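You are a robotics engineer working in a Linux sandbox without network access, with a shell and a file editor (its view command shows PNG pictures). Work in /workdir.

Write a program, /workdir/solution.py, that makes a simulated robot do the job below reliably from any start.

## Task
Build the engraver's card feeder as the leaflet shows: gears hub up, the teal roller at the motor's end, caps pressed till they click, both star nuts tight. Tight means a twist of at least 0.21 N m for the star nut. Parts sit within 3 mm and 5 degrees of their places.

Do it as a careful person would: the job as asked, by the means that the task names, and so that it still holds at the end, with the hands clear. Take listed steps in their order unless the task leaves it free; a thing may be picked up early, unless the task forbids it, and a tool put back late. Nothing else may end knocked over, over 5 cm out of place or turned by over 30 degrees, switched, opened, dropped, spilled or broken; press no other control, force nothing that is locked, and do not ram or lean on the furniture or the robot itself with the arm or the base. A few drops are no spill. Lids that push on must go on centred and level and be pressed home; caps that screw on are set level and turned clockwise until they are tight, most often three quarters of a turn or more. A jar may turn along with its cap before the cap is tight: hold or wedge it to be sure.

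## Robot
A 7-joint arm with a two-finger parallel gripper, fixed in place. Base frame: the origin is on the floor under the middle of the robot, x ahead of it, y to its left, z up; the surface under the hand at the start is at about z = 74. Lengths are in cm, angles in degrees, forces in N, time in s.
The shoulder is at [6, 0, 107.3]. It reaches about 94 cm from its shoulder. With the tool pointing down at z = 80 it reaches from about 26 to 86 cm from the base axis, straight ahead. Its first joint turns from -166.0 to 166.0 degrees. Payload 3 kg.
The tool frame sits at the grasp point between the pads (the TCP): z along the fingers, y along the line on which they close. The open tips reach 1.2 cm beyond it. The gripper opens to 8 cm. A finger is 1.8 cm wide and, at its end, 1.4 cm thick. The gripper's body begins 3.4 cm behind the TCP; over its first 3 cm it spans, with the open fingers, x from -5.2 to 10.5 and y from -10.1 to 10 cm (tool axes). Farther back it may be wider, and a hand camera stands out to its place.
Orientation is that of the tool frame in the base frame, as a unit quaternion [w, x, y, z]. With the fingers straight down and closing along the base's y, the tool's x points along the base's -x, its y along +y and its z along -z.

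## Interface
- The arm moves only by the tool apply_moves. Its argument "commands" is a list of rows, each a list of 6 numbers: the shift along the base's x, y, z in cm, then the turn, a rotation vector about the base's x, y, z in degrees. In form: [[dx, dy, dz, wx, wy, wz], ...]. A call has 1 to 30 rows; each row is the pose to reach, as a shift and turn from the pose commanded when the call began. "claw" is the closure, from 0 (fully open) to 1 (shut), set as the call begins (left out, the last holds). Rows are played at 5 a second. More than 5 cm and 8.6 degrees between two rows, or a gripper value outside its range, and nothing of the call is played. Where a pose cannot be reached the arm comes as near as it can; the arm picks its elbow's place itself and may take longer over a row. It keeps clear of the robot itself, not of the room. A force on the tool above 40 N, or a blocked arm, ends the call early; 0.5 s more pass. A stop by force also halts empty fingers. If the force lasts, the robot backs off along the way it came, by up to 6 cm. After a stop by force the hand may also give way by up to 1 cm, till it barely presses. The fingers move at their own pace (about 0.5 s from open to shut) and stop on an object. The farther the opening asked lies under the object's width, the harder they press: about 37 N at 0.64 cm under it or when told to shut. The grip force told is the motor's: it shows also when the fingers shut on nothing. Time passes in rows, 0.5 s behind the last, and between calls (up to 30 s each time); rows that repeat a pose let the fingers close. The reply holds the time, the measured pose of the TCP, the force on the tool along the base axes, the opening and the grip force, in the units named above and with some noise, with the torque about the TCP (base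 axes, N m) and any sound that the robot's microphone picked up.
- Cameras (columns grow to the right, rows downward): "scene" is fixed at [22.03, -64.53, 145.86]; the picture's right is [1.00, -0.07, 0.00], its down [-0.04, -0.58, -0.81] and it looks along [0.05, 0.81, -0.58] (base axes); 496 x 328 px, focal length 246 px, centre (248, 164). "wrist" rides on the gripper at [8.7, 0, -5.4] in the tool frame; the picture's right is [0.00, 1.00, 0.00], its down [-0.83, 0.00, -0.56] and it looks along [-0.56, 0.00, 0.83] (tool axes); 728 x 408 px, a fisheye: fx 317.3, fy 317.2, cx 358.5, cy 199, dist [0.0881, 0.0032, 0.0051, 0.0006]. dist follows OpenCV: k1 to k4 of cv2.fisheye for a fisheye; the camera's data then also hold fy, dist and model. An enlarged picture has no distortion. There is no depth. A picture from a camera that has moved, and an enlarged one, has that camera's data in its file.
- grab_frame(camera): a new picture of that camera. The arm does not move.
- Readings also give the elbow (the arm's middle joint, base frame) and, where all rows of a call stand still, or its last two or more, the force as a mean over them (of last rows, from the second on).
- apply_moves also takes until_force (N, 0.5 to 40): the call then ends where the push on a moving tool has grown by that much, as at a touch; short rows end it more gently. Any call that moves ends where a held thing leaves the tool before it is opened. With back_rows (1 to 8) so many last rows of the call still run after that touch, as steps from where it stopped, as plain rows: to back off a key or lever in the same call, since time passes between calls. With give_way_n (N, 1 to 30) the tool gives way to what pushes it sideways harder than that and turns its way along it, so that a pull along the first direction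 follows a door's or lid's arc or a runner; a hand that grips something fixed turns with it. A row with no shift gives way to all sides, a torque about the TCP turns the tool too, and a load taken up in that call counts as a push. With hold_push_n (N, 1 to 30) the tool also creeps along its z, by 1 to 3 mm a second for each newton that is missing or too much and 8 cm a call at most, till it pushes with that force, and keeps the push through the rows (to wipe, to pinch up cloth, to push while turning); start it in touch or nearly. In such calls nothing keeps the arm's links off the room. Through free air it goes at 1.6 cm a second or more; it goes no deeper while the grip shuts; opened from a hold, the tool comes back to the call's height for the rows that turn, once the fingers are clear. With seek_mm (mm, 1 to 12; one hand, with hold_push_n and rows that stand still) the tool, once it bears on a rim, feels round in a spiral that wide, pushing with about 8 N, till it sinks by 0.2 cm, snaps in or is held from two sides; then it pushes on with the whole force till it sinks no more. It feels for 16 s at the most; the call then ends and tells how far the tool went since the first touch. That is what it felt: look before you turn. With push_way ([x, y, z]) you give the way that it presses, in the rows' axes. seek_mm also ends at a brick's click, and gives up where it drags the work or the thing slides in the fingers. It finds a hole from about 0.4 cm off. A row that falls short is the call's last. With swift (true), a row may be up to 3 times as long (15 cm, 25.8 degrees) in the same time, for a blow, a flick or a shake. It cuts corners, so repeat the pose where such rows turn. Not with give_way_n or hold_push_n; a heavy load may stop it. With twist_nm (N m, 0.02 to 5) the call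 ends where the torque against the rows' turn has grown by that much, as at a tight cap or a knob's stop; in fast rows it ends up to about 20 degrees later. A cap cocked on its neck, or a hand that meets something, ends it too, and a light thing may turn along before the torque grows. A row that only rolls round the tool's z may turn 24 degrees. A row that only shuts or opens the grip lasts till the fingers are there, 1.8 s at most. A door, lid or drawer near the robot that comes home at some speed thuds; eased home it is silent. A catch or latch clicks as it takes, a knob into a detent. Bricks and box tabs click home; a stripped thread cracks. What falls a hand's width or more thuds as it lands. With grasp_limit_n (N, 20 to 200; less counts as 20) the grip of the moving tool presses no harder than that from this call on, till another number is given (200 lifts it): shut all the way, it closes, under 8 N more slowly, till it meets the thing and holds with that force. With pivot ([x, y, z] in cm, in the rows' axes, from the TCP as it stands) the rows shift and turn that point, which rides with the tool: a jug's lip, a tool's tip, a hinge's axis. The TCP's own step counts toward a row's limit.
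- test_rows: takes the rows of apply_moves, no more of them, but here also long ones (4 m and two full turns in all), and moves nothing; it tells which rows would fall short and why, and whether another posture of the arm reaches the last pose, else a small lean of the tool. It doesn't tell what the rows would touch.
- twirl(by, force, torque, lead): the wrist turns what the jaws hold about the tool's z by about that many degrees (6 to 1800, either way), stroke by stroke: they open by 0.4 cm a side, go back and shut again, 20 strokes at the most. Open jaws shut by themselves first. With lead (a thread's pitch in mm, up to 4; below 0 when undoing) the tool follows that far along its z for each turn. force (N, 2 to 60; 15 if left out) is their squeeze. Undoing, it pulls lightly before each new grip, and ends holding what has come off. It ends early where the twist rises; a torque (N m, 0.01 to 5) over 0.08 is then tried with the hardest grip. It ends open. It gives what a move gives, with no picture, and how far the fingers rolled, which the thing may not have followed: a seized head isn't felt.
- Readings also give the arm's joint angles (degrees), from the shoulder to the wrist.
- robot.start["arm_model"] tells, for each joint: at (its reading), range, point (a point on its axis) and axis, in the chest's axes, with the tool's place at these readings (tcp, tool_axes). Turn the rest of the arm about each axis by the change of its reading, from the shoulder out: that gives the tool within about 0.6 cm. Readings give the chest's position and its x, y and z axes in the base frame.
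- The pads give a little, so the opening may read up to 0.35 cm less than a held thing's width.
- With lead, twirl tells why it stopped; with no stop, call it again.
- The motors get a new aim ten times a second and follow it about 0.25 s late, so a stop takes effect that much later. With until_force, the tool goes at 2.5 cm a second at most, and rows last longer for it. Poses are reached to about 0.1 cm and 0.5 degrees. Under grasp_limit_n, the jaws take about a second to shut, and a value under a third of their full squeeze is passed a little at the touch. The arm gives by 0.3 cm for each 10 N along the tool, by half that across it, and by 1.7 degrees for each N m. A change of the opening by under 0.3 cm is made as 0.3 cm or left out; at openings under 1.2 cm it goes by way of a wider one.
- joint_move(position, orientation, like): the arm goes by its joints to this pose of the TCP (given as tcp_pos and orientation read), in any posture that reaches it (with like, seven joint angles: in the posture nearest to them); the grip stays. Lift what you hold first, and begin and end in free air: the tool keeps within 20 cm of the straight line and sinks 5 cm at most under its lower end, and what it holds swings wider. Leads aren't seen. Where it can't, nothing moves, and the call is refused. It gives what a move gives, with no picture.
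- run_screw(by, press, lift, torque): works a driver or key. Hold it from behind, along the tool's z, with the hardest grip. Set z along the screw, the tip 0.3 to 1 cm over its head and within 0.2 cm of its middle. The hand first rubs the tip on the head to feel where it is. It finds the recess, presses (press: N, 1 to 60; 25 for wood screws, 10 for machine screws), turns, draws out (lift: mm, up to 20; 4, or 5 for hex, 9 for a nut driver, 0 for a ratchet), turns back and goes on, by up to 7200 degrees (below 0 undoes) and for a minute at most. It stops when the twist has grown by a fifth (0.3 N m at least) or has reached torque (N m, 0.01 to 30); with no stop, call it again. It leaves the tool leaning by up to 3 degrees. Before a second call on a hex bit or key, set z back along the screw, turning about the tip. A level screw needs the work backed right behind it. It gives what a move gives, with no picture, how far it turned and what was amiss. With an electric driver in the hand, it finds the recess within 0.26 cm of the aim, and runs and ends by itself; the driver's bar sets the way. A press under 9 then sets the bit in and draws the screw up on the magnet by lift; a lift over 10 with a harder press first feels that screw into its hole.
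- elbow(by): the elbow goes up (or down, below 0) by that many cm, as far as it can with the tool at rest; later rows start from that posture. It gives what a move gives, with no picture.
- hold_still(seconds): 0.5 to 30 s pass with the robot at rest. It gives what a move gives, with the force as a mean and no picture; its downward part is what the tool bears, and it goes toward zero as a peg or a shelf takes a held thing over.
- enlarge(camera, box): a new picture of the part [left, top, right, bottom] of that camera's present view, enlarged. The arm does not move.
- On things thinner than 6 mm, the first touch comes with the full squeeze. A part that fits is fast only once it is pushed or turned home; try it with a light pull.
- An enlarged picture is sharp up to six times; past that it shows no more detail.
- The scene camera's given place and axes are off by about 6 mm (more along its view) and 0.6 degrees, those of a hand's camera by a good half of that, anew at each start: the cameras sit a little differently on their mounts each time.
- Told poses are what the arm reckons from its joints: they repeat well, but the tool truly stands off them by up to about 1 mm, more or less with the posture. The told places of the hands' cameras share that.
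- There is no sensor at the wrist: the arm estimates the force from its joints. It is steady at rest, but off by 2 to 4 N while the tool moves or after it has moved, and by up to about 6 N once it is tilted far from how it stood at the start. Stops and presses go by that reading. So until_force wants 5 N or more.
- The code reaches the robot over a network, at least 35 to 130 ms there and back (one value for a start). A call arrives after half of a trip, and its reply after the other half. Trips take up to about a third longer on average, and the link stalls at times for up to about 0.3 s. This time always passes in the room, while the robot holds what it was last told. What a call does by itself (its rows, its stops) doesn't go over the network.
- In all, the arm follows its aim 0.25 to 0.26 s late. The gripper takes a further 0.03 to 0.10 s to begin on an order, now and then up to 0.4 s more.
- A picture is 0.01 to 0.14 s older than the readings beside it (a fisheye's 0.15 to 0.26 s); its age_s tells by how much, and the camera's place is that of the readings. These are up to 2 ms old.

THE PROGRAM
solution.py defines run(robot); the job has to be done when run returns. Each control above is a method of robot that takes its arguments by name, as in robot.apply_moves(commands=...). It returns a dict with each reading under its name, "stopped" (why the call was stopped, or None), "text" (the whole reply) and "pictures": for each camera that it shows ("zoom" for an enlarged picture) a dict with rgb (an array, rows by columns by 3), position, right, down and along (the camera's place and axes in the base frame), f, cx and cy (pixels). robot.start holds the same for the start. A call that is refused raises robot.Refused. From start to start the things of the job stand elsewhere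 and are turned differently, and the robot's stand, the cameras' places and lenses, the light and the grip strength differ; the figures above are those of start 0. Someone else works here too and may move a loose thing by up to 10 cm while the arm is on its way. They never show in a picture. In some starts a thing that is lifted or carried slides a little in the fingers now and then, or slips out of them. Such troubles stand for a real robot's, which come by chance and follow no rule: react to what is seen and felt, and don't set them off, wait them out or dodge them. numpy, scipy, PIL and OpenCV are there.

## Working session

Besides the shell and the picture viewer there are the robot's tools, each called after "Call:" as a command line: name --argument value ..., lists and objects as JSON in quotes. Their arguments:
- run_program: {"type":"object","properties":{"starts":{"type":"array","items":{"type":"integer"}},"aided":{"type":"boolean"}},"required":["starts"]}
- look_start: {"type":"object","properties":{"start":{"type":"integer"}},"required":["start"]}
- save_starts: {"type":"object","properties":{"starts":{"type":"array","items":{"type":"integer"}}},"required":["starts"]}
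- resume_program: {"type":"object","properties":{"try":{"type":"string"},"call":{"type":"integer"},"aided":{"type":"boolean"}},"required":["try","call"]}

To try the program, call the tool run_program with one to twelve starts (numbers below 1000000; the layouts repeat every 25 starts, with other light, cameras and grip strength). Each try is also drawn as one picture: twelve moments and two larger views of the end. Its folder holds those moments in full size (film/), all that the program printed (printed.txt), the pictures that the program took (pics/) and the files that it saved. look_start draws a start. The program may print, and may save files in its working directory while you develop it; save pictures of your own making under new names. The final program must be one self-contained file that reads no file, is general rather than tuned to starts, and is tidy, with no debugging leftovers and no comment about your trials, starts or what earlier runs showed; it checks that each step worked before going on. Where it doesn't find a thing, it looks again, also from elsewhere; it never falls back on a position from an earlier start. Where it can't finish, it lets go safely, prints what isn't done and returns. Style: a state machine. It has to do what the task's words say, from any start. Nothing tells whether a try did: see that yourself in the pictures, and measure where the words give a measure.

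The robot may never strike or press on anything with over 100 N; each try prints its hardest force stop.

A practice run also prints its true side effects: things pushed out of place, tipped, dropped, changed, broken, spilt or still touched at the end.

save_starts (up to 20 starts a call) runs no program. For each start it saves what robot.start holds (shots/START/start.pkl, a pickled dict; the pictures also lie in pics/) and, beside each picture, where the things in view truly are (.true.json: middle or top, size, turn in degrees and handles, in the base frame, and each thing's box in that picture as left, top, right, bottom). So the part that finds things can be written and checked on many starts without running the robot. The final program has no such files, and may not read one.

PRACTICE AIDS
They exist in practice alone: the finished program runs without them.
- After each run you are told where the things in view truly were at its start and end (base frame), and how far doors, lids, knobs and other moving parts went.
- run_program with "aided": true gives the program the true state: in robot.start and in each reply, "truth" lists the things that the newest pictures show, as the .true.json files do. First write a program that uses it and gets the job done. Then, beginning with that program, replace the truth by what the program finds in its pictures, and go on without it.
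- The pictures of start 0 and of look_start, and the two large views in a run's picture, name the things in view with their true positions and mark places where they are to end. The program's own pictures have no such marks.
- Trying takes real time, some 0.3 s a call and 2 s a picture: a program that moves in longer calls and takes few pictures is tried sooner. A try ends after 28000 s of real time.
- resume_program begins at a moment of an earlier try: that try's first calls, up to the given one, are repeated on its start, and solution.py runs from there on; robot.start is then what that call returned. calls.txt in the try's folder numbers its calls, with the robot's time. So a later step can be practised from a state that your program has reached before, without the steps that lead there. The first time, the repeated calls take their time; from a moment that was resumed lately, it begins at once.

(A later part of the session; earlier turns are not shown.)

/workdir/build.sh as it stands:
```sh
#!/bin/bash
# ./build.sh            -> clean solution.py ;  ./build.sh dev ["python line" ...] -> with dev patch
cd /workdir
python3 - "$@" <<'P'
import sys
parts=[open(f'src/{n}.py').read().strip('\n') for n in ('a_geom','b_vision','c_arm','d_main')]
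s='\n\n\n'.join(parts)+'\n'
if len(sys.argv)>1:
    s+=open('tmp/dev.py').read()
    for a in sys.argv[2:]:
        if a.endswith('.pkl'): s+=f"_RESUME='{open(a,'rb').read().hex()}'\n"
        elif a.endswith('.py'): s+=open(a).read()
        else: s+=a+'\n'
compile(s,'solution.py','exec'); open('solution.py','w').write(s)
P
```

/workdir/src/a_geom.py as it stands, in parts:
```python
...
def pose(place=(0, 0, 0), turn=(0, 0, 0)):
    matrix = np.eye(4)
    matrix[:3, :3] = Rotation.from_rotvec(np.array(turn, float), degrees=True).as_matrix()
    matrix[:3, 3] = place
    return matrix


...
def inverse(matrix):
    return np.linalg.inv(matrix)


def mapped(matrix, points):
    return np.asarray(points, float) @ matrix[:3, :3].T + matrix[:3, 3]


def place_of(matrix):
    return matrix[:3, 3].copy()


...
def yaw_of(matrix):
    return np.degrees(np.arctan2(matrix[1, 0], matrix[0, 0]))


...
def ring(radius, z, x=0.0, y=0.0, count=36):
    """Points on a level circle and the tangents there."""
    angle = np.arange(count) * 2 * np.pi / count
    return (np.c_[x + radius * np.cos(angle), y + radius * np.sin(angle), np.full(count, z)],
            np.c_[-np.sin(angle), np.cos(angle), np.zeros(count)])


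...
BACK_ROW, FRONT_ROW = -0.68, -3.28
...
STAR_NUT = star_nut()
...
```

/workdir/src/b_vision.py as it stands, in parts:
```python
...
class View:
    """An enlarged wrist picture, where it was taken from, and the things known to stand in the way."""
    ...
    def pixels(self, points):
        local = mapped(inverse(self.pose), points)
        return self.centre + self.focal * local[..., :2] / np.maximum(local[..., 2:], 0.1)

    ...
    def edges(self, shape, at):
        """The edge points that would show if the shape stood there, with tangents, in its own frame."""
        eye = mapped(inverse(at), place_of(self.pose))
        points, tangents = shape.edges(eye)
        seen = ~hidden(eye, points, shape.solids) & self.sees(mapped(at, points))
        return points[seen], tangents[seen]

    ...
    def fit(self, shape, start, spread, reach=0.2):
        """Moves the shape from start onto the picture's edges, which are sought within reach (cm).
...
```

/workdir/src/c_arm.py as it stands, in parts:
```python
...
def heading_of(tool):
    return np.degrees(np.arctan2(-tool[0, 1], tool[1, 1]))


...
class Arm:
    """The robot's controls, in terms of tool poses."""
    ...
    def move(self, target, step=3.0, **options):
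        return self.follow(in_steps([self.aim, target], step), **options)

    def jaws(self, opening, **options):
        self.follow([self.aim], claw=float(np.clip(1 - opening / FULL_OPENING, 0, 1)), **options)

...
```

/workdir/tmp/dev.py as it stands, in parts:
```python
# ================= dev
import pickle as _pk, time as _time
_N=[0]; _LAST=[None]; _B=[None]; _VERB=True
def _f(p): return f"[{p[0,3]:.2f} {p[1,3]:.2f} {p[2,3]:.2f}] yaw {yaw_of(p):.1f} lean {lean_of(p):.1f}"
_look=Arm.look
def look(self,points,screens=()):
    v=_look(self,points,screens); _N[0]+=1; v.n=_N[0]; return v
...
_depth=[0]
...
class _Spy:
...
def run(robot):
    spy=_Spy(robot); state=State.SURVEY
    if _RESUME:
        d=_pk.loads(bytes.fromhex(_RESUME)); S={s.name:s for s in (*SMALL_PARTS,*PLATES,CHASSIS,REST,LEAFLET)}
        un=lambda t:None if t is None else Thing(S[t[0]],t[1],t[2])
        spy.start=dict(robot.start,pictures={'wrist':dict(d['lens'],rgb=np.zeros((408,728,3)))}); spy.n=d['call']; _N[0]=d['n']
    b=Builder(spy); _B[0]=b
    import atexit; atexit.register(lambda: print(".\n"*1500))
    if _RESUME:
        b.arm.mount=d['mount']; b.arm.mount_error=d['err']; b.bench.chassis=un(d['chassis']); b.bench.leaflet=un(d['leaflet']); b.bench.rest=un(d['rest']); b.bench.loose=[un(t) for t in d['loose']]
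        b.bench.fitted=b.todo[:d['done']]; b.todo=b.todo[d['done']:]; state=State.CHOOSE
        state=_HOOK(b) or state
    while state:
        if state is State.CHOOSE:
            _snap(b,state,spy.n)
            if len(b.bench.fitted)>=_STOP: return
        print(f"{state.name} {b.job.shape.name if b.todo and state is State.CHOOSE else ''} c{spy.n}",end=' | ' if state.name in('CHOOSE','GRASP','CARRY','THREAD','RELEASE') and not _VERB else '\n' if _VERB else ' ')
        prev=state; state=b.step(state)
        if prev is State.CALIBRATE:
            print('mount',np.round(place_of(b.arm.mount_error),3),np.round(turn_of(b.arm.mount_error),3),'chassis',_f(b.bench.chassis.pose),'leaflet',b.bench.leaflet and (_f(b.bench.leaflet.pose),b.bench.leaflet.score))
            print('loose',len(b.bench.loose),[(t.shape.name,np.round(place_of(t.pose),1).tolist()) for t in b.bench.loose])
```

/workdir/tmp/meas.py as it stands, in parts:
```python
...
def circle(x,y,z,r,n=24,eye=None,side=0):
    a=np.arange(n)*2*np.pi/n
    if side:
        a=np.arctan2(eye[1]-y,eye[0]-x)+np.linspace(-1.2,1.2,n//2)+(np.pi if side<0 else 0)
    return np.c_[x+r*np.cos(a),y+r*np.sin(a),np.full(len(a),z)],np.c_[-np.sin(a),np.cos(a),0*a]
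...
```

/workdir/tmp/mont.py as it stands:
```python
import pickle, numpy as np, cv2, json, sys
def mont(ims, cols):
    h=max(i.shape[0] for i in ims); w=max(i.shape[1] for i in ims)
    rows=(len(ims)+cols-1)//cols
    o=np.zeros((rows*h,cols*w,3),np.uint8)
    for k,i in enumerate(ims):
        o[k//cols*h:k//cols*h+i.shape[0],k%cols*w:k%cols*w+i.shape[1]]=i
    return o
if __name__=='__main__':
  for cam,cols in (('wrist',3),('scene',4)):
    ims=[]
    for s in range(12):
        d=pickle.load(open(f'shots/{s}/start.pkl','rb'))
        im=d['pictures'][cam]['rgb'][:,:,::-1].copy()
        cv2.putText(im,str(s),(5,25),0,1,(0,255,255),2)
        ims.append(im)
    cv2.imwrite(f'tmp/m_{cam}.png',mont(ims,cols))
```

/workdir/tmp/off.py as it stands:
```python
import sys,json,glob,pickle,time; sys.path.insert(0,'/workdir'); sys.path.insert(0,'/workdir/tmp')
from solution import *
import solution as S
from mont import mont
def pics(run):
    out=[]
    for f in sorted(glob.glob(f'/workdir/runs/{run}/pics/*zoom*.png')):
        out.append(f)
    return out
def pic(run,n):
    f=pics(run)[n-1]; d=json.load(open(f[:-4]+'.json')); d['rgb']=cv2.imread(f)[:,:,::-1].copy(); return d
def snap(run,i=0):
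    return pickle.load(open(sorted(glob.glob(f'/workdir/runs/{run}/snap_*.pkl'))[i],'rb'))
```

```bash
cd /workdir; python3 - <<'E'
p='tmp/dev.py'; s=open(p).read()
s=s.replace('''    import atexit; atexit.register(lambda: print(".\\n"*1500))\n''','')
s=s.replace("import pickle as _pk, time as _time\n","import pickle as _pk, time as _time\n_print=print\ndef print(*a,**k):\n    with open('log.txt','a') as f: _print(*a,file=f,**k)\n")
open(p,'w').write(s)
E
grep -v '^\.$' runs/016_start3/printed.txt | sed -n '/CHOOSE bearing/,$p' | cut -c1-330
```

```text
CHOOSE bearing bar c412
LOCATE  c412
  c413 t646 apply 8 {'claw': 0.0} -> [40.44, 69.19, 93.25] F[0.6, 0.1, 0.4] w7.95 g0.1 q3 14 q7 -71  
   v85 small 
   v85 plate bearing bar 1.00 [38.22 71.20 75.37] yaw 138.9 lean 0.2
GRASP  c415
  c416 t652 apply 4 {'claw': 0.55} -> [40.29, 69.36, 79.27] F[-0.9, -0.1, -1.4] w3.63 g0.1 q3 13 q7 -70  
  c417 t654 apply 4 {'until_force': 12} -> [40.37, 69.39, 76.18] F[1.5, -0.4, -0.4] w3.63 g0.0 q3 12 q7 -70  
  c418 t655 apply 1 {'claw': 1.0} -> [40.34, 69.4, 76.23] F[1.1, -0.5, 0.0] w2.16 g22.5 q3 12 q7 -70  
  c419 t656 apply 2 {} -> [40.29, 69.38, 79.2] F[0.9, -0.1, -1.6] w2.16 g22.5 q3 12 q7 -70  
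CARRY  c419
  c420 t660 apply 15 {} -> [49.72, 32.35, 87.78] F[-0.6, 0.7, -1.5] w2.16 g22.9 q3 20 q7 -123  
ALIGN  c420
   v86 fit chassis 0.87 [48.33 39.11 73.99] yaw 167.3 lean 0.6 moved [ 0.004 -0.002 -0.016][ 0.02  0.12 -0.11]
   v87 held bearing bar 0.90 [47.00 33.01 86.88] yaw 167.2 lean 0.8 local [-2.783 -0.006  0.909] exp [-2.779  0.     0.861]
THREAD  c423
  c424 t663 apply 3 {} -> [51.24, 39.2, 84.78] F[-0.3, -0.4, -1.3] w2.16 g22.0 q3 17 q7 -117  
  c425 t664 apply 1 {'until_force': 12} -> [51.25, 39.23, 83.36] F[-0.4, 2.3, -1.2] w2.16 g21.5 q3 16 q7 -116  
  c426 t666 apply 7 {'until_force': 10} -> [51.26, 39.23, 82.43] F[0.6, 2.9, -0.7] w2.16 g21.8 q3 16 q7 -116  
  c427 t668 apply 5 {'until_force': 10} -> [51.26, 39.23, 80.78] F[0.5, 1.0, -0.6] w2.16 g21.7 q3 15 q7 -116  
RELEASE  c427
  c428 t669 apply 1 {'claw': 0.65} -> [51.26, 39.23, 80.79] F[0.6, 1.0, 0.4] w2.76 g0.0 q3 15 q7 -116  
  c429 t670 apply 2 {} -> [51.18, 39.23, 84.69] F[0.1, 0.2, -0.5] w2.76 g0.0 q3 17 q7 -117  
CHECK  c429
  c430 t672 apply 1 {'claw': 0.0} -> [51.25, 39.19, 84.75] F[0.0, 0.4, -0.4] w7.98 g0.1 q3 17 q7 -117  
   v88 fit bearing bar 0.98 [48.52 39.76 79.81] yaw 167.3 lean 0.5 moved [-0.026  0.062  0.026][-0.02  0.07  0.05]
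CHOOSE star nut c432
LOCATE  c432
  c433 t676 apply 11 {'claw': 0.0} -> [62.84, 26.31, 83.7] F[-0.7, 1.3, 0.4] w7.98 g0.0 q3 1 q7 -66  
   v89 small star nu 0.86
GRASP  c435
  c436 t681 apply 2 {'claw': 0.45} -> [62.72, 26.26, 78.76] F[0.5, 1.4, -1.0] w4.38 g0.0 q3 1 q7 -66  
  c437 t682 apply 4 {'until_force': 12} -> [62.7, 26.21, 75.71] F[-0.5, 0.6, 1.1] w4.38 g0.0 q3 0 q7 -66  
  c438 t684 apply 1 {'claw': 1.0} -> [62.68, 26.22, 75.7] F[-0.5, 0.5, 0.8] w2.82 g22.0 q3 0 q7 -66  
  c439 t685 apply 2 {} -> [62.64, 26.21, 78.59] F[0.4, 0.2, -2.0] w2.82 g22.2 q3 1 q7 -66  
CARRY  c439
  c440 t688 apply 6 {} -> [57.34, 37.81, 85.58] F[0.4, 0.4, -1.1] w2.82 g22.0 q3 7 q7 -72  
ALIGN  c440
   v90 fit chassis 0.97 [48.36 39.14 74.03] yaw 167.3 lean 0.6 moved [-0.02  -0.036  0.039][ 0.04 -0.05 -0.03]
   v91 held star nut 0.80 [57.34 37.82 83.86] yaw 112.5 lean 0.8 local [-0.014 -0.003  1.71 ] exp [-0.02  0.    1.71]
THREAD  c443
  c444 t692 apply 1 {} -> [57.38, 37.87, 85.67] F[0.4, 0.2, -1.8] w2.82 g22.4 q3 7 q7 -72  
  c445 t693 apply 1 {'until_force': 12} -> [57.29, 37.94, 84.21] F[0.5, 1.1, 0.1] w2.82 g21.7 q3 5 q7 -72  
  c446 t695 apply 7 {'until_force': 10} -> [57.34, 37.95, 83.25] F[0.2, 0.1, -0.3] w2.82 g21.7 q3 5 q7 -72  
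TIGHTEN  c446
seat tcp z 82.30917240913175 heading 111.92080971520998
  c447 t697 apply 7 {'until_force': 8} -> [57.32, 37.93, 83.14] F[0.8, 0.3, -0.1] w2.82 g22.2 q3 5 q7 -72 stopped in row 5: the force on the tool changed by as much as was aske 
  c448 t716 twirl 0 {'by': 360, 'force': 20, 'torque': 0.3, 'lead': 1.25} -> [57.32, 37.93, 83.04] F[0.9, 0.5, 0.3] w4.44 g0.0 q3 -18 q7 95  {'fingers rolled': 360.0, 'strokes': 3}
   TEXT t: 715.6 | tcp_pos: [57.32, 37.93, 83.04] | orientation: [0.004, 0.561, 0.828, -0.005] | contact_force: [0.9, 0.5, 0.3] | mean force: [0.77, 0.58, 0.07] | wrist_torque: [0.0, 0.02, 0.0] | width: 4.44 | grip_force: 0.0 | joint angles: [54.0, 36.3, -18.4, 106.4, 15.8, 40.3, 94.8] | elbow: [22.79, 18.73, 128.11] | chest pos
  c449 t742 twirl 0 {'by': 360, 'force': 20, 'torque': 0.3, 'lead': 1.25} -> [57.32, 37.9, 82.95] F[-0.9, 0.8, 0.1] w4.44 g0.1 q3 -14 q7 97  {'fingers rolled': 360.0, 'strokes': 3}
   TEXT t: 741.7 | tcp_pos: [57.32, 37.9, 82.95] | orientation: [0.002, 0.561, 0.828, -0.008] | contact_force: [-0.9, 0.8, 0.1] | mean force: [-0.87, 0.87, 0.17] | wrist_torque: [0.06, -0.13, 0.04] | width: 4.44 | grip_force: 0.1 | joint angles: [50.1, 35.8, -14.3, 106.3, 12.2, 40.2, 97.1] | elbow: [23.61, 17.8, 128.18] | chest 
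  c450 t767 twirl 0 {'by': 360, 'force': 20, 'torque': 0.3, 'lead': 1.25} -> [57.34, 37.93, 82.85] F[0.0, 0.7, -0.3] w4.44 g0.1 q3 -12 q7 98  {'fingers rolled': 360.0, 'strokes': 3}
   TEXT t: 767.4 | tcp_pos: [57.34, 37.93, 82.85] | orientation: [-0.001, 0.561, 0.828, -0.007] | contact_force: [0.0, 0.7, -0.3] | mean force: [0.14, 0.65, -0.24] | wrist_torque: [0.06, -0.01, 0.1] | width: 4.44 | grip_force: 0.1 | joint angles: [47.6, 35.6, -11.7, 106.2, 10.4, 40.0, 98.2] | elbow: [24.08, 17.29, 128.3] | chest
RELEASE  c450
  c451 t768 apply 1 {'claw': 0.55} -> [57.34, 37.93, 82.85] F[0.2, 0.6, -0.2] w3.63 g0.1 q3 -12 q7 98  
  c452 t769 apply 1 {} -> [57.3, 37.91, 84.73] F[1.7, 0.7, -1.1] w3.63 g0.1 q3 -12 q7 99  
CHECK  c452
  c453 t770 apply 1 {'claw': 0.0} -> [57.32, 37.91, 84.73] F[1.7, 0.8, -0.9] w7.98 g0.0 q3 -12 q7 99  
   v92 fit star nut 0.07 [57.33 37.81 80.39] yaw 111.1 lean 1.3 moved [-0.074  0.026 -0.208][ 0.47 -1.26 -1.17]
CHOOSE star nut c455
LOCATE  c455
  c456 t776 apply 13 {'claw': 0.0} -> [74.14, 13.33, 83.67] F[0.1, 1.1, -1.3] w7.98 g0.0 q3 2 q7 -10  
   v93 small star nu 0.89
GRASP  c458
  c459 t779 apply 2 {'claw': 0.45} -> [74.27, 13.41, 78.72] F[0.7, 0.1, 0.4] w4.38 g0.1 q3 2 q7 -10  
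  c460 t782 apply 4 {'until_force': 12} -> [74.43, 13.28, 75.65] F[-0.4, 2.8, -0.1] w4.38 g0.1 q3 2 q7 -10  
  c461 t783 apply 1 {'claw': 1.0} -> [74.42, 13.29, 75.65] F[-0.7, 2.8, 0.0] w2.82 g22.2 q3 2 q7 -10  
  c462 t784 apply 2 {} -> [74.37, 13.28, 78.64] F[1.1, 2.9, -2.4] w2.82 g22.4 q3 2 q7 -10  
CARRY  c462
  c463 t788 apply 17 {} -> [39.77, 41.88, 85.59] F[0.7, 2.6, -1.6] w2.82 g21.8 q3 13 q7 15  
ALIGN  c463
   v94 fit chassis 0.74 [48.35 39.17 73.97] yaw 167.3 lean 0.5 moved [ 0.015 -0.027 -0.06 ][-0.05  0.15  0.05]
   v95 held star nut 0.71 [39.80 41.89 83.89] yaw 42.2 lean 0.3 local [-0.006 -0.005  1.685] exp [0.012 0.    1.642]
THREAD  c466
  c467 t791 apply 1 {} -> [39.71, 41.97, 85.55] F[0.3, 3.3, -0.9] w2.82 g22.2 q3 13 q7 15  
  c468 t793 apply 1 {'until_force': 12} -> [39.75, 41.92, 84.13] F[0.2, 2.0, -0.4] w2.82 g21.7 q3 13 q7 15  
  c469 t795 apply 7 {'until_force': 10} -> [39.79, 41.87, 83.63] F[0.1, 0.1, 0.6] w2.82 g22.0 q3 12 q7 16 stopped in row 7: the force on the tool changed by as much as was aske 
TIGHTEN  c469
seat tcp z 82.25273095108746 heading 42.305991154189265
  c470 t797 apply 10 {'until_force': 8} -> [39.78, 41.88, 83.1] F[0.8, -0.5, 0.2] w2.82 g21.3 q3 12 q7 16 stopped in row 6: the force on the tool changed by as much as was aske 
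  c471 t824 twirl 0 {'by': 360, 'force': 20, 'torque': 0.3, 'lead': 1.25} -> [39.72, 41.83, 83.02] F[0.9, 0.0, 0.3] w4.41 g0.0 q3 -7 q7 7  {'fingers rolled': 360.0, 'strokes': 4}
   TEXT t: 824.0 | tcp_pos: [39.72, 41.83, 83.02] | orientation: [-0.001, -0.358, 0.934, -0.009] | contact_force: [0.9, 0.0, 0.3] | mean force: [1.09, -0.08, 0.23] | wrist_torque: [0.18, 0.17, -0.09] | width: 4.41 | grip_force: 0.0 | joint angles: [59.1, 22.2, -7.4, 129.2, 4.1, 29.5, 6.6] | elbow: [16.89, 16.19, 133.49] | chest 
  c472 t851 twirl 0 {'by': 360, 'force': 20, 'torque': 0.3, 'lead': 1.25} -> [39.74, 41.85, 82.96] F[0.0, -0.5, -1.2] w4.41 g0.1 q3 -7 q7 8  {'fingers rolled': 360.0, 'strokes': 4}
   TEXT t: 851.1 | tcp_pos: [39.74, 41.85, 82.96] | orientation: [0.003, -0.355, 0.935, -0.012] | contact_force: [0.0, -0.5, -1.2] | mean force: [-0.06, -0.29, -1.0] | wrist_torque: [0.04, -0.05, 0.1] | width: 4.41 | grip_force: 0.1 | joint angles: [58.3, 22.2, -6.7, 129.3, 2.5, 29.1, 8.3] | elbow: [17.1, 16.1, 133.4] | chest po
  c473 t878 twirl 0 {'by': 360, 'force': 20, 'torque': 0.3, 'lead': 1.25} -> [39.69, 41.82, 82.89] F[0.0, 0.9, -1.3] w4.38 g0.0 q3 -8 q7 10  {'fingers rolled': 360.0, 'strokes': 4}
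   TEXT t: 877.7 | tcp_pos: [39.69, 41.82, 82.89] | orientation: [0.002, -0.352, 0.936, -0.021] | contact_force: [0.0, 0.9, -1.3] | mean force: [0.46, 1.31, -1.27] | wrist_torque: [0.04, 0.02, -0.02] | width: 4.38 | grip_force: 0.0 | joint angles: [59.6, 22.4, -7.8, 129.0, 1.6, 29.8, 9.8] | elbow: [16.9, 16.31, 133.4] | chest po
RELEASE  c473
  c474 t879 apply 1 {'claw': 0.55} -> [39.69, 41.82, 82.89] F[-0.1, 1.0, -1.3] w3.57 g0.0 q3 -8 q7 10  
  c475 t880 apply 1 {} -> [39.68, 41.81, 84.63] F[-0.8, 0.9, -1.5] w3.57 g0.1 q3 -8 q7 10  
CHECK  c475
  c476 t881 apply 1 {'claw': 0.0} -> [39.68, 41.82, 84.67] F[-0.2, 1.0, -0.9] w8.01 g0.0 q3 -8 q7 10  
   v96 fit star nut 0.10 [39.70 41.83 80.69] yaw 46.6 lean 2.7 moved [-0.057 -0.011  0.122][ 2.96 -0.27  4.29]
CHOOSE  c478
FINISH  c478
  c479 t884 apply 4 {} -> [39.69, 41.85, 94.72] F[1.7, -0.4, -0.1] w8.01 g0.1 q3 -8 q7 11  
```

View /workdir/runs/016_start3/film.png

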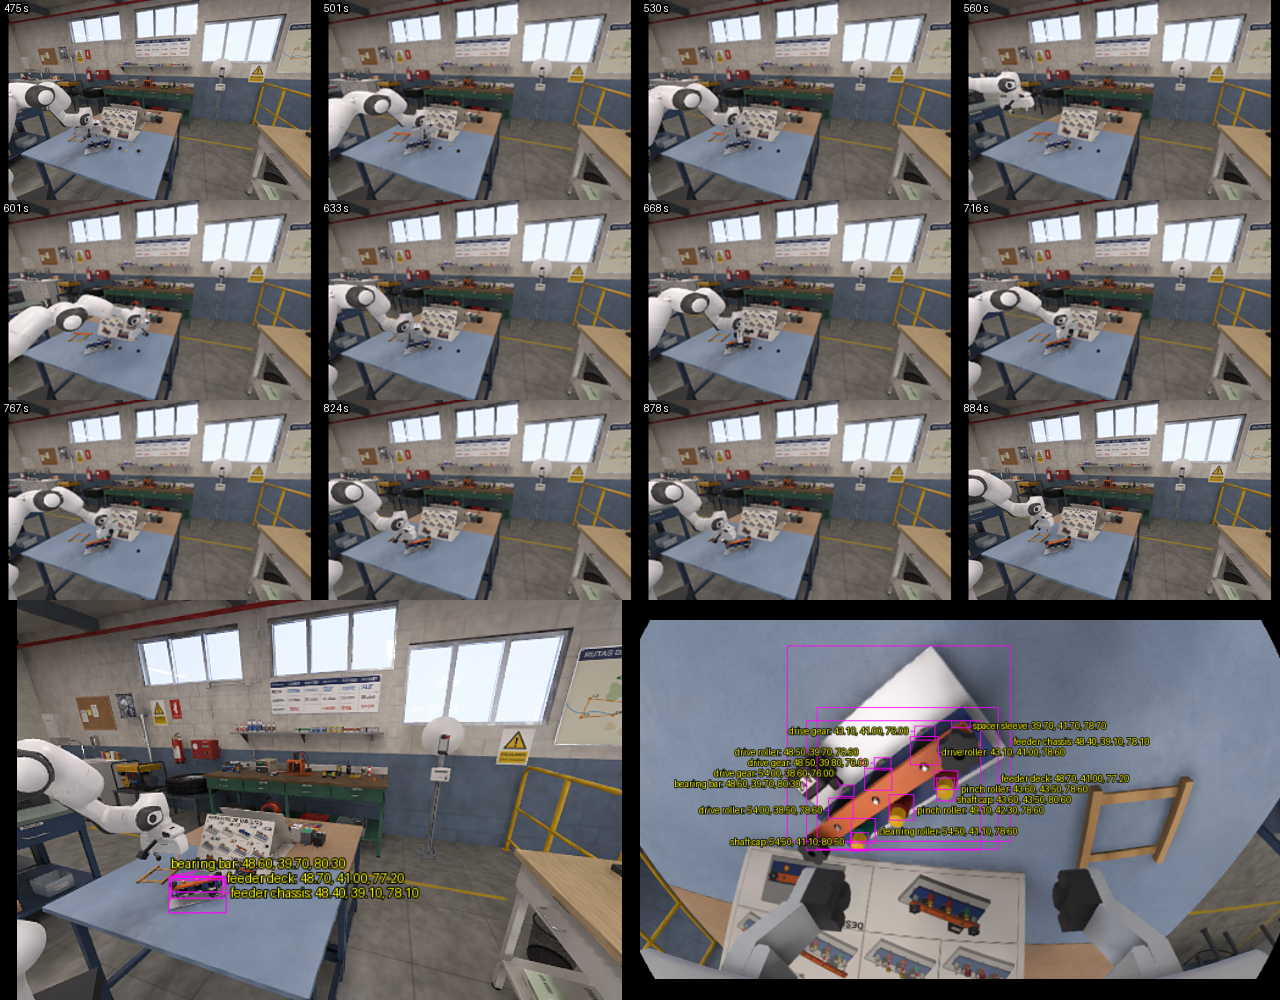

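```bash
cd /workdir; grep -v '^\.$' runs/016_start3/printed.txt | sed -n '/^THREAD/,/CHOOSE bearing/p' | head -24 | cut -c1-200; cd tmp; cat > t7.py <<'E'
from off import *
d=snap('016_start3',-1); ch=d['chassis'][1]
fs=pics('016_start3'); print(len(fs),d['n'])
ims=[]
for n,x in ((92,-9),(96,9)):
    v=View(pic('016_start3',len(fs)-(96-n)),d['err'])
    best=max((v.fit(STAR_NUT,ch@pose((x,BACK_ROW,z),(0,0,yaw)),(0.03,0.03,0.5,.5,.5,10),0.15) for z in np.arange(6.6,7.7,.15) for yaw in range(0,60,10)),key=lambda t:t.score)
    print(best.score,np.round(place_of(inverse(ch)@best.pose),2),yaw_of(best.pose)%60)
    im=v.rgb[:,:,::-1].copy()
    for q in v.pixels(mapped(best.pose,v.edges(STAR_NUT,best.pose)[0])): cv2.circle(im,(int(q[0]),int(q[1])),1,(0,0,255),-1)
    ims.append(im)
cv2.imwrite('a.png',mont(ims,2))
E
python3 t7.py
```

```text
THREAD  c396
  c397 t627 apply 1 {} -> [43.58, 43.5, 84.58] F[0.0, 0.6, -0.3] w1.29 g21.5 q3 5 q7 -38  
  c398 t628 apply 2 {'until_force': 12} -> [43.6, 43.54, 82.77] F[0.2, 0.5, 0.0] w1.29 g22.1 q3 3 q7 -39  
  c399 t630 apply 7 {'until_force': 10} -> [43.63, 43.56, 81.79] F[1.1, 1.4, -0.4] w1.29 g21.9 q3 4 q7 -39  
PRESS  c399
seat tcp z 81.42147242487727
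  c400 t631 apply 2 {} -> [43.61, 43.56, 81.57] F[0.7, 1.6, 0.3] w1.29 g21.8 q3 4 q7 -39  
   TEXT []
  c401 t632 apply 2 {} -> [43.63, 43.57, 81.56] F[-0.2, 0.2, 4.7] w1.29 g22.1 q3 4 q7 -39  
   TEXT []
  c402 t633 apply 2 {} -> [43.64, 43.57, 81.56] F[-1.0, -0.6, 7.0] w1.29 g22.3 q3 4 q7 -39  
   TEXT []
  c403 t634 apply 2 {} -> [43.64, 43.57, 81.55] F[-2.3, -1.9, 11.0] w1.29 g22.3 q3 4 q7 -39  
   TEXT []
  c404 t635 apply 2 {} -> [43.64, 43.58, 81.52] F[-3.5, -2.7, 14.3] w1.29 g22.2 q3 4 q7 -39  
   TEXT []
  c405 t636 apply 2 {} -> [43.64, 43.61, 81.41] F[-2.4, -1.7, 16.2] w1.29 g21.7 q3 4 q7 -39  
   TEXT []
  c406 t638 apply 2 {} -> [43.64, 43.64, 81.25] F[-3.0, -1.3, 17.4] w1.29 g22.0 q3 4 q7 -39  
   TEXT []
  c407 t638 apply 2 {} -> [43.64, 43.64, 81.24] F[-3.9, -2.7, 20.2] w1.29 g21.8 q3 4 q7 -39  
   TEXT []
RELEASE  c407
  c408 t640 apply 1 {'claw': 0.75} -> [43.67, 43.68, 81.24] F[0.1, 0.2, 0.7] w1.98 g0.0 q3 4 q7 -39  
23 96Traceback (most recent call last):
  File "/workdir/tmp/t7.py", line 7, in <module>
    best=max((v.fit(STAR_NUT,ch@pose((x,BACK_ROW,z),(0,0,yaw)),(0.03,0.03,0.5,.5,.5,10),0.15) for z in np.arange(6.6,7.7,.15) for yaw in range(0,60,10)),key=lambda t:t.score)
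  File "/workdir/tmp/t7.py", line 7, in <genexpr>
    best=max((v.fit(STAR_NUT,ch@pose((x,BACK_ROW,z),(0,0,yaw)),(0.03,0.03,0.5,.5,.5,10),0.15) for z in np.arange(6.6,7.7,.15) for yaw in range(0,60,10)),key=lambda t:t.score)
              ~~~~~^^^^^^^^^^^^^^^^^^^^^^^^^^^^^^^^^^^^^^^^^^^^^^^^^^^^^^^^^^^^^^^^^^^^^^^^^^
  File "/workdir/solution.py", line 1202, in w
    if not isinstance(a[0],list) or len(a[0])==1: _overlay(view,ts,name)
                                                  ~~~~~~~~^^^^^^^^^^^^^^
  File "/workdir/solution.py", line 1191, in _overlay
    cv2.putText(im,f"{view.n} {name} "+" ".join(f"{t.score:.2f}" for t in things),(5,22),0,.7,(0,255,255),2)
                      ^^^^^^
AttributeError: 'View' object has no attribute 'n'
```

View /workdir/tmp/a.png

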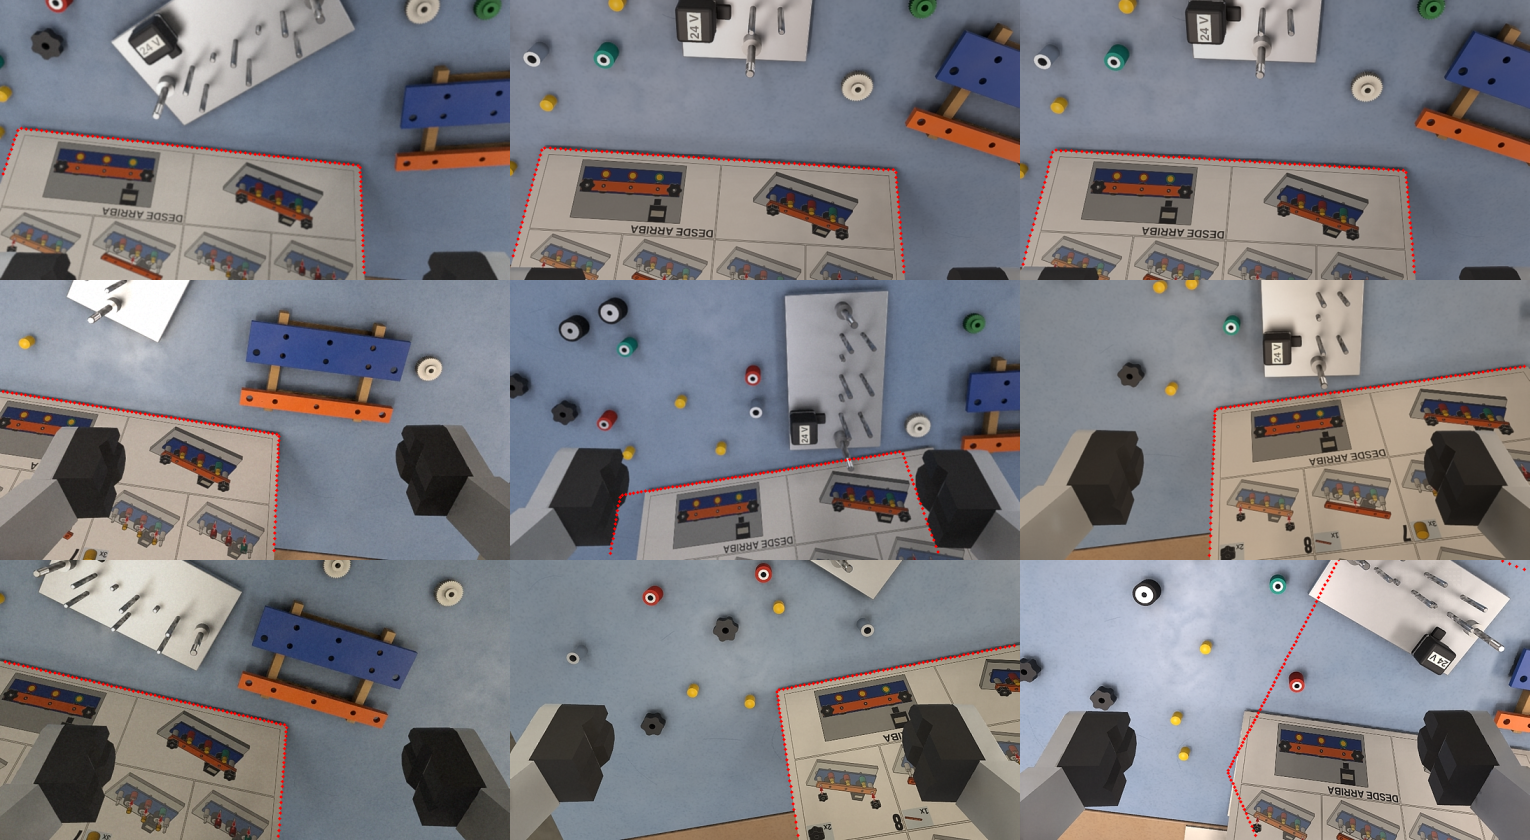

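```bash
cd /workdir; python3 - <<'E'
p='tmp/off.py'; s=open(p).read()
s=s.replace("from solution import *\nimport solution as S\n","open('/workdir/tmp/clean.py','w').write('\\n\\n\\n'.join(open(f).read().strip('\\n') for f in sorted(glob.glob('/workdir/src/?_*.py')))+'\\n')\nfrom clean import *\nimport clean as S\n")
open(p,'w').write(s)
E
cd tmp; python3 t7.py
```

```text
23 96
0.8451735973358154 [-9.02 -0.63  7.15] 53.33396546366261
0.8417330384254456 [ 8.98 -0.6   7.08] 54.076479668074626
```

View /workdir/tmp/a.png

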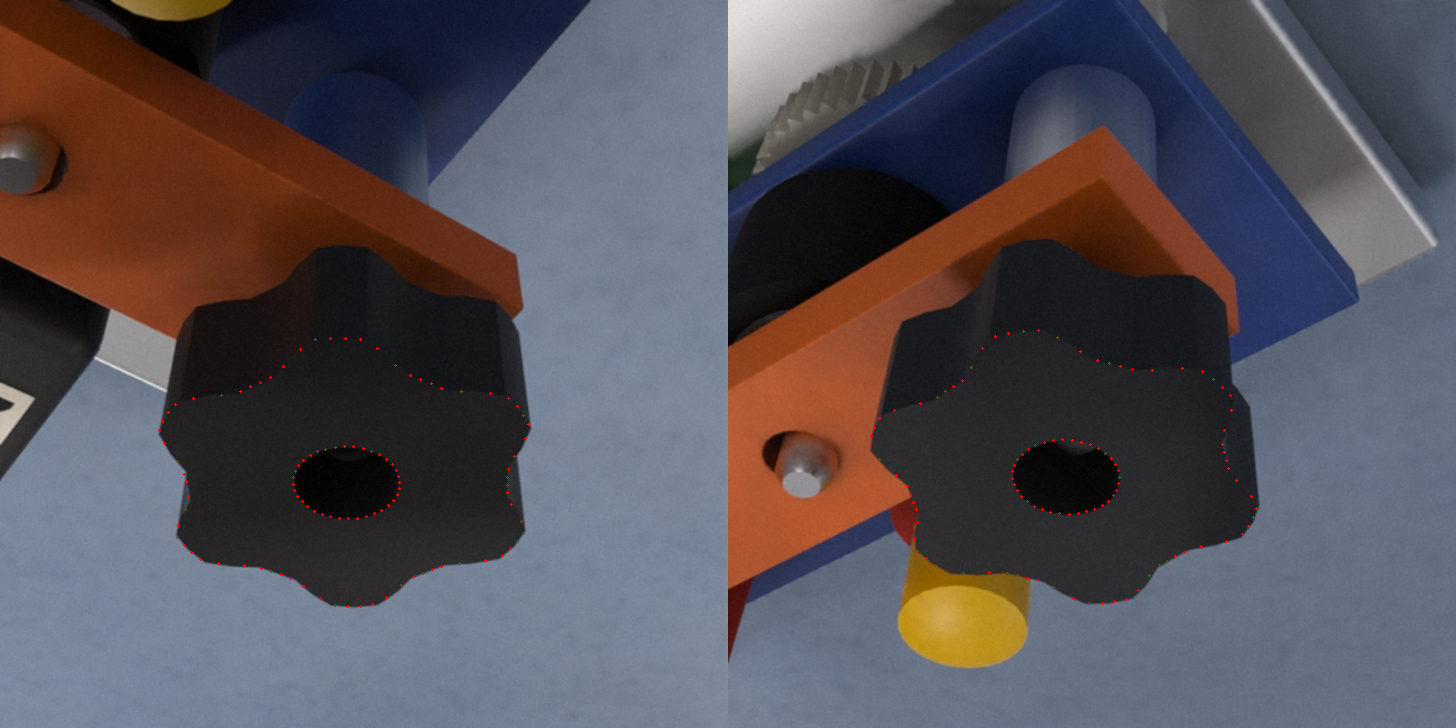

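```bash
cd /workdir; cat > tmp/x4.py <<'E'
def run(robot):
    def show(r,tag): print(tag,r['t'],r['tcp_pos'],'T',r['wrist_torque'],'F',r['contact_force'],'w',r['width'],'g',r['grip_force'],'q7',r['joint angles'][6],{k:v for k,v in r.items() if k not in ('t','tcp_pos','orientation','contact_force','wrist_torque','width','grip_force','joint angles','elbow','chest position','chest axes','pictures','text','truth','arm_model','mean force')})
    for k in range(3):
        r=robot.twirl(by=1080,force=20,torque=0.3,lead=1.25); show(r,'twirl'); print(r['text'][330:])
        if r['fingers rolled']<1000: break
    r=robot.apply_moves(commands=[[0]*6]*3,claw=1); show(r,'shut')
    for k in range(24):
        r=robot.apply_moves(commands=[[0,0,0,0,0,-2]]*2); show(r,f'turn {2*k+2}')
    r=robot.apply_moves(commands=[[0]*6]*3,claw=0.4); show(r,'open')
E
./build.sh dev tmp/x4.py
```

```text
(no output)
```

Call:
resume_program --try "016_start3" --call 450

```text
start 3: the program ran to its end; ended at 880 s after 28 calls; force stops 0; side effects: none; picture: runs/017_start3/film.png
truly, at the start (base frame, cm): feeder chassis middle [48.4, 39.1, 78.1], turned 168.0 degrees; feeder deck middle [33.2, 65.2, 75.7], turned -41.0 degrees; bearing bar middle [38.3, 71.1, 75.8], turned -41.0 degrees; drive gear middle [32.9, 50.7, 74.6], turned -29.0 degrees; drive roller middle [42.9, 15.6, 75.1], turned 150.0 degrees; cleaning roller middle [69.1, 23.0, 75.1], turned -74.0 degrees; drive gear middle [26.1, 47.1, 74.6], turned -43.0 degrees; drive roller middle [62.6, 13.0, 75.1], turned -137.0 degrees; pinch roller middle [56.9, 7.5, 75.1], turned -128.0 degrees; drive gear middle [15.0, 63.3, 74.6], turned 8.0 degrees; drive roller middle [64.7, 5.5, 75.1], turned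 -39.0 degrees; pinch roller middle [57.6, 24.5, 75.1], turned -49.0 degrees; idler gear middle [28.3, 55.4, 74.6], turned 61.0 degrees; spacer sleeve middle [30.8, 35.5, 75.2], turned 53.0 degrees; idler gear middle [20.1, 45.1, 74.6], turned 178.0 degrees; spacer sleeve middle [71.2, 8.0, 75.2], turned 176.0 degrees
truly, at the end (base frame, cm): feeder chassis middle [48.4, 39.0, 78.1], turned 167.0 degrees; feeder deck middle [48.7, 41.0, 77.2], turned 167.0 degrees; bearing bar middle [48.6, 39.7, 80.3], turned -13.0 degrees; drive gear middle [54.0, 38.5, 76.0], turned 10.0 degrees; drive roller middle [54.0, 38.5, 78.6], turned -133.0 degrees; cleaning roller middle [54.5, 41.0, 78.6], turned -32.0 degrees; drive gear middle [48.5, 39.7, 76.0], turned -31.0 degrees; drive roller middle [48.5, 39.7, 78.6], turned -84.0 degrees; pinch roller middle [43.6, 43.4, 78.6], turned -76.0 degrees; drive gear middle [43.1, 41.0, 76.0], turned 26.0 degrees; drive roller middle [43.1, 40.9, 78.6], turned 48.0 degrees; pinch roller middle [49.1, 42.2, 78.6], turned -16.0 degrees; idler gear middle [51.3, 39.1, 76.0], turned -42.0 degrees; spacer sleeve middle [57.3, 37.8, 78.7], turned -12.0 degrees; idler gear middle [45.8, 40.4, 76.0], turned 91.0 degrees; spacer sleeve middle [39.7, 41.7, 78.7], turned -71.0 degrees
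```

```bash
cd /workdir; cat runs/017_start3/log.txt | cut -c1-420
```

```text
twirl 833.9 [57.28, 37.84, 82.55] T [0.03, 0.18, -0.03] F [0.3, 1.2, 0.3] w 4.41 g 0.0 q7 99.8 {'stopped': None, 'fingers rolled': 1080.0, 'strokes': 7}
chest axes: [[1.0, 0.0, 0.0], [0.0, 1.0, 0.0], [0.0, 0.0, 1.0]]
fingers rolled: 1080.0
strokes: 7
twirl 852.3 [57.28, 37.83, 82.51] T [-0.07, -0.1, -0.04] F [-1.1, 0.8, -2.0] w 4.35 g 0.0 q7 -38.7 {'stopped': 'the twist at the wrist rose to the torque asked for', 'fingers rolled': 22.0, 'strokes': 2}
, 107.3]
chest axes: [[1.0, 0.0, 0.0], [0.0, 1.0, 0.0], [0.0, 0.0, 1.0]]
fingers rolled: 22.0
strokes: 2
stopped: the twist at the wrist rose to the torque asked for
shut 853.7 [57.27, 37.83, 82.51] T [-0.04, -0.01, 0.07] F [-1.1, 0.8, -1.7] w 2.76 g 21.5 q7 -38.7 {'stopped': None, "joints allow a turn about the tool's z of": [200.0, -190.0]}
turn 2 854.7 [57.27, 37.84, 82.51] T [-0.05, -0.13, 0.14] F [-0.8, 0.8, -2.1] w 2.76 g 21.8 q7 -37.2 {'stopped': None, "joints allow a turn about the tool's z of": [200.0, -190.0]}
turn 4 855.7 [57.26, 37.85, 82.51] T [0.0, -0.36, 0.25] F [-1.4, 0.4, -2.1] w 2.76 g 21.9 q7 -35.5 {'stopped': None, "joints allow a turn about the tool's z of": [200.0, -190.0]}
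turn 6 856.8 [57.26, 37.85, 82.51] T [0.22, 0.05, 0.23] F [-0.7, -0.3, -1.4] w 2.76 g 22.1 q7 -33.9 {'stopped': None, "joints allow a turn about the tool's z of": [190.0, -200.0]}
turn 8 857.8 [57.27, 37.86, 82.51] T [0.3, 0.13, 0.14] F [-0.5, 0.4, -2.0] w 2.76 g 22.1 q7 -32.0 {'stopped': None, "joints allow a turn about the tool's z of": [190.0, -200.0]}
turn 10 858.8 [57.27, 37.86, 82.51] T [0.12, 0.14, 0.2] F [0.2, 1.1, -2.0] w 2.76 g 21.5 q7 -30.4 {'stopped': None, "joints allow a turn about the tool's z of": [190.0, -200.0]}
turn 12 859.8 [57.27, 37.86, 82.51] T [0.14, 0.12, 0.27] F [-0.2, 0.7, -2.0] w 2.76 g 22.2 q7 -28.5 {'stopped': None, "joints allow a turn about the tool's z of": [190.0, -200.0]}
turn 14 860.8 [57.27, 37.88, 82.5] T [0.14, 0.08, 0.18] F [0.5, 1.3, -1.9] w 2.79 g 22.3 q7 -26.5 {'stopped': None, "joints allow a turn about the tool's z of": [190.0, -200.0]}
turn 16 861.9 [57.28, 37.88, 82.5] T [-0.14, -0.04, 0.17] F [-0.5, 1.9, -2.0] w 2.82 g 22.3 q7 -25.1 {'stopped': None, "joints allow a turn about the tool's z of": [180.0, -210.0]}
turn 18 863.0 [57.29, 37.87, 82.5] T [-0.11, 0.08, 0.14] F [-0.6, 3.0, -1.2] w 2.82 g 21.9 q7 -23.1 {'stopped': None, "joints allow a turn about the tool's z of": [180.0, -210.0]}
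turn 20 864.1 [57.27, 37.83, 82.5] T [-0.1, -0.15, 0.2] F [-0.6, 2.4, -0.8] w 2.82 g 22.0 q7 -21.4 {'stopped': None, "joints allow a turn about the tool's z of": [180.0, -210.0]}
turn 22 865.1 [57.27, 37.83, 82.5] T [0.09, 0.12, 0.19] F [-0.3, 1.9, -1.5] w 2.82 g 22.1 q7 -19.5 {'stopped': None, "joints allow a turn about the tool's z of": [180.0, -210.0]}
turn 24 866.1 [57.27, 37.84, 82.5] T [-0.12, -0.06, 0.21] F [-0.9, 2.0, -1.8] w 2.82 g 22.4 q7 -17.5 {'stopped': None, "joints allow a turn about the tool's z of": [180.0, -210.0]}
turn 26 867.1 [57.28, 37.85, 82.5] T [0.03, 0.01, 0.27] F [-0.5, 0.8, -1.7] w 2.82 g 21.4 q7 -15.8 {'stopped': None, "joints allow a turn about the tool's z of": [170.0, -220.0]}
turn 28 868.1 [57.28, 37.85, 82.5] T [0.01, -0.28, 0.23] F [-0.9, 0.6, -1.1] w 2.82 g 22.0 q7 -14.0 {'stopped': None, "joints allow a turn about the tool's z of": [170.0, -220.0]}
turn 30 869.3 [57.28, 37.85, 82.5] T [0.13, 0.03, 0.19] F [-0.3, 0.4, -0.7] w 2.82 g 22.2 q7 -12.2 {'stopped': None, "joints allow a turn about the tool's z of": [170.0, -220.0]}
turn 32 870.3 [57.29, 37.85, 82.5] T [0.01, 0.05, 0.24] F [0.0, 1.5, -1.4] w 2.82 g 21.9 q7 -10.5 {'stopped': None, "joints allow a turn about the tool's z of": [170.0, -220.0]}
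turn 34 871.4 [57.29, 37.86, 82.5] T [0.04, 0.12, 0.09] F [0.5, 1.4, -1.3] w 2.79 g 21.9 q7 -8.6 {'stopped': None, "joints allow a turn about the tool's z of": [170.0, -220.0]}
turn 36 872.4 [57.27, 37.83, 82.5] T [-0.05, 0.12, 0.05] F [0.6, 1.5, -1.0] w 2.76 g 21.9 q7 -6.9 {'stopped': None, "joints allow a turn about the tool's z of": [160.0, -230.0]}
turn 38 873.4 [57.28, 37.84, 82.5] T [-0.13, 0.15, 0.02] F [1.9, 2.2, -1.8] w 2.76 g 22.1 q7 -5.5 {'stopped': None, "joints allow a turn about the tool's z of": [160.0, -230.0]}
turn 40 874.4 [57.29, 37.85, 82.5] T [-0.05, 0.02, 0.24] F [1.1, 1.8, -1.8] w 2.76 g 21.9 q7 -3.8 {'stopped': None, "joints allow a turn about the tool's z of": [160.0, -230.0]}
turn 42 875.5 [57.3, 37.85, 82.5] T [-0.06, -0.03, 0.3] F [0.5, 2.1, -1.9] w 2.76 g 22.0 q7 -2.2 {'stopped': None, "joints allow a turn about the tool's z of": [160.0, -230.0]}
turn 44 876.5 [57.28, 37.84, 82.5] T [-0.02, -0.03, 0.35] F [2.4, 3.7, -1.8] w 2.79 g 21.9 q7 -0.1 {'stopped': None, "joints allow a turn about the tool's z of": [160.0, -230.0]}
turn 46 877.5 [57.28, 37.83, 82.5] T [0.12, 0.1, 0.26] F [1.0, 1.1, -1.8] w 2.79 g 21.8 q7 1.2 {'stopped': None, "joints allow a turn about the tool's z of": [150.0, -240.0]}
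turn 48 878.5 [57.28, 37.83, 82.5] T [0.03, 0.03, 0.28] F [0.5, 1.3, -1.4] w 2.82 g 22.2 q7 3.0 {'stopped': None, "joints allow a turn about the tool's z of": [150.0, -240.0]}
open 880.0 [57.28, 37.83, 82.5] T [0.05, -0.04, 0.03] F [0.1, 0.9, -1.3] w 4.8 g 0.0 q7 3.5 {'stopped': None, "joints allow a turn about the tool's z of": [150.0, -240.0]}
```

```bash
cd /workdir; grep -h "claw': 1.0" runs/01[134]_*/printed.txt | cut -c1-140 | awk 'NR%3==0' | head; cat > tmp/x4.py <<'E'
def run(robot):
    d=_pk.loads(bytes.fromhex(_RESUME))
    spy=_Spy(robot); spy.start=dict(robot.start,pictures={'wrist':dict(d['lens'],rgb=np.zeros((408,728,3)))})
    arm=Arm(spy); arm.mount=d['mount']; arm.mount_error=d['err']; ch=d['chassis'][1]
    global _VERB; _VERB=False; _depth[0]=1
    def nut(tag):
        at=ch@pose((-9,BACK_ROW,6.7))
        v=arm.look(at[:3,3]+ring(3,0.7)[0])
        best=max((v.fit(STAR_NUT,at@pose((0,0,z),(0,0,yaw)),(0.05,0.05,0.5,.5,.5,10),0.15) for z in (0,.15) for yaw in range(0,60,10)),key=lambda t:t.score)
        r=arm.reply
        print(tag,'nut',round(best.score,2),np.round(place_of(inverse(ch)@best.pose),3),'yaw',round(yaw_of(best.pose)%60,1),'hand',round(heading_of(arm.tool)%60,1),'w',r['width'],'g',r['grip_force'],'T',r['wrist_torque'],r.get('heard'))
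    nut('start')
    arm.jaws(0); nut('shut')
    for k in range(8):
        arm.move(arm.aim@pose(turn=(0,0,12))); nut(f'turned {12*k+12}')
    arm.jaws(4.4); nut('open')
    arm.move(arm.aim@pose(turn=(0,0,-90))); nut('back 90')
    arm.jaws(0); nut('shut')
    arm.jaws(4.4); nut('open')
E
./build.sh dev runs/016_start3/snap_0432.pkl tmp/x4.py; sed -n 449,453p runs/017_start3/calls.txt
```

```text
  c85 t182 apply 1 {'claw': 1.0} -> [26.53, 52.44, 75.38] F[1.3, -0.5, 0.6] w2.92 g36.9 q3 9 q7 -11  {'mean force': [1.26, -0.5, 0.64]}
  c157 t290 apply 1 {'claw': 1.0} -> [30.09, 66.99, 76.2] F[0.0, 0.2, -0.6] w5.46 g37.3 q3 17 q7 -34  {'mean force': [-0.14, -0.08, -0.54]}
449 741.7 s twirl
450 767.4 s twirl
451 833.9 s twirl
452 852.3 s twirl
453 853.7 s apply_moves
```

Call:
resume_program --try "017_start3" --call 452

```text
start 3: the program ran to its end; ended at 889 s after 41 calls; force stops 0; side effects: none; picture: runs/018_start3/film.png
truly, at the start (base frame, cm): feeder chassis middle [48.4, 39.1, 78.1], turned 168.0 degrees; feeder deck middle [33.2, 65.2, 75.7], turned -41.0 degrees; bearing bar middle [38.3, 71.1, 75.8], turned -41.0 degrees; drive gear middle [32.9, 50.7, 74.6], turned -29.0 degrees; drive roller middle [42.9, 15.6, 75.1], turned 150.0 degrees; cleaning roller middle [69.1, 23.0, 75.1], turned -74.0 degrees; drive gear middle [26.1, 47.1, 74.6], turned -43.0 degrees; drive roller middle [62.6, 13.0, 75.1], turned -137.0 degrees; pinch roller middle [56.9, 7.5, 75.1], turned -128.0 degrees; drive gear middle [15.0, 63.3, 74.6], turned 8.0 degrees; drive roller middle [64.7, 5.5, 75.1], turned -39.0 degrees; pinch roller middle [57.6, 24.5, 75.1], turned -49.0 degrees; idler gear middle [28.3, 55.4, 74.6], turned 61.0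 degrees; spacer sleeve middle [30.8, 35.5, 75.2], turned 53.0 degrees; idler gear middle [20.1, 45.1, 74.6], turned 178.0 degrees; spacer sleeve middle [71.2, 8.0, 75.2], turned 176.0 degrees
truly, at the end (base frame, cm): feeder chassis middle [48.4, 39.0, 78.1], turned 167.0 degrees; feeder deck middle [48.7, 41.0, 77.2], turned 167.0 degrees; bearing bar middle [48.6, 39.7, 80.3], turned -13.0 degrees; drive gear middle [54.0, 38.5, 76.0], turned 10.0 degrees; drive roller middle [54.0, 38.5, 78.6], turned -133.0 degrees; cleaning roller middle [54.5, 41.0, 78.6], turned -31.0 degrees; drive gear middle [48.5, 39.7, 76.0], turned -31.0 degrees; drive roller middle [48.5, 39.7, 78.6], turned -84.0 degrees; pinch roller middle [43.6, 43.4, 78.6], turned -76.0 degrees; drive gear middle [43.1, 41.0, 76.0], turned 26.0 degrees; drive roller middle [43.1, 40.9, 78.6], turned 48.0 degrees; pinch roller middle [49.1, 42.2, 78.6], turned -16.0 degrees; idler gear middle [51.3, 39.1, 76.0], turned -42.0 degrees; spacer sleeve middle [57.3, 37.8, 78.7], turned -12.0 degrees; idler gear middle [45.8, 40.4, 76.0], turned 91.0 degrees; spacer sleeve middle [39.7, 41.7, 78.7], turned -71.0 degrees
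```

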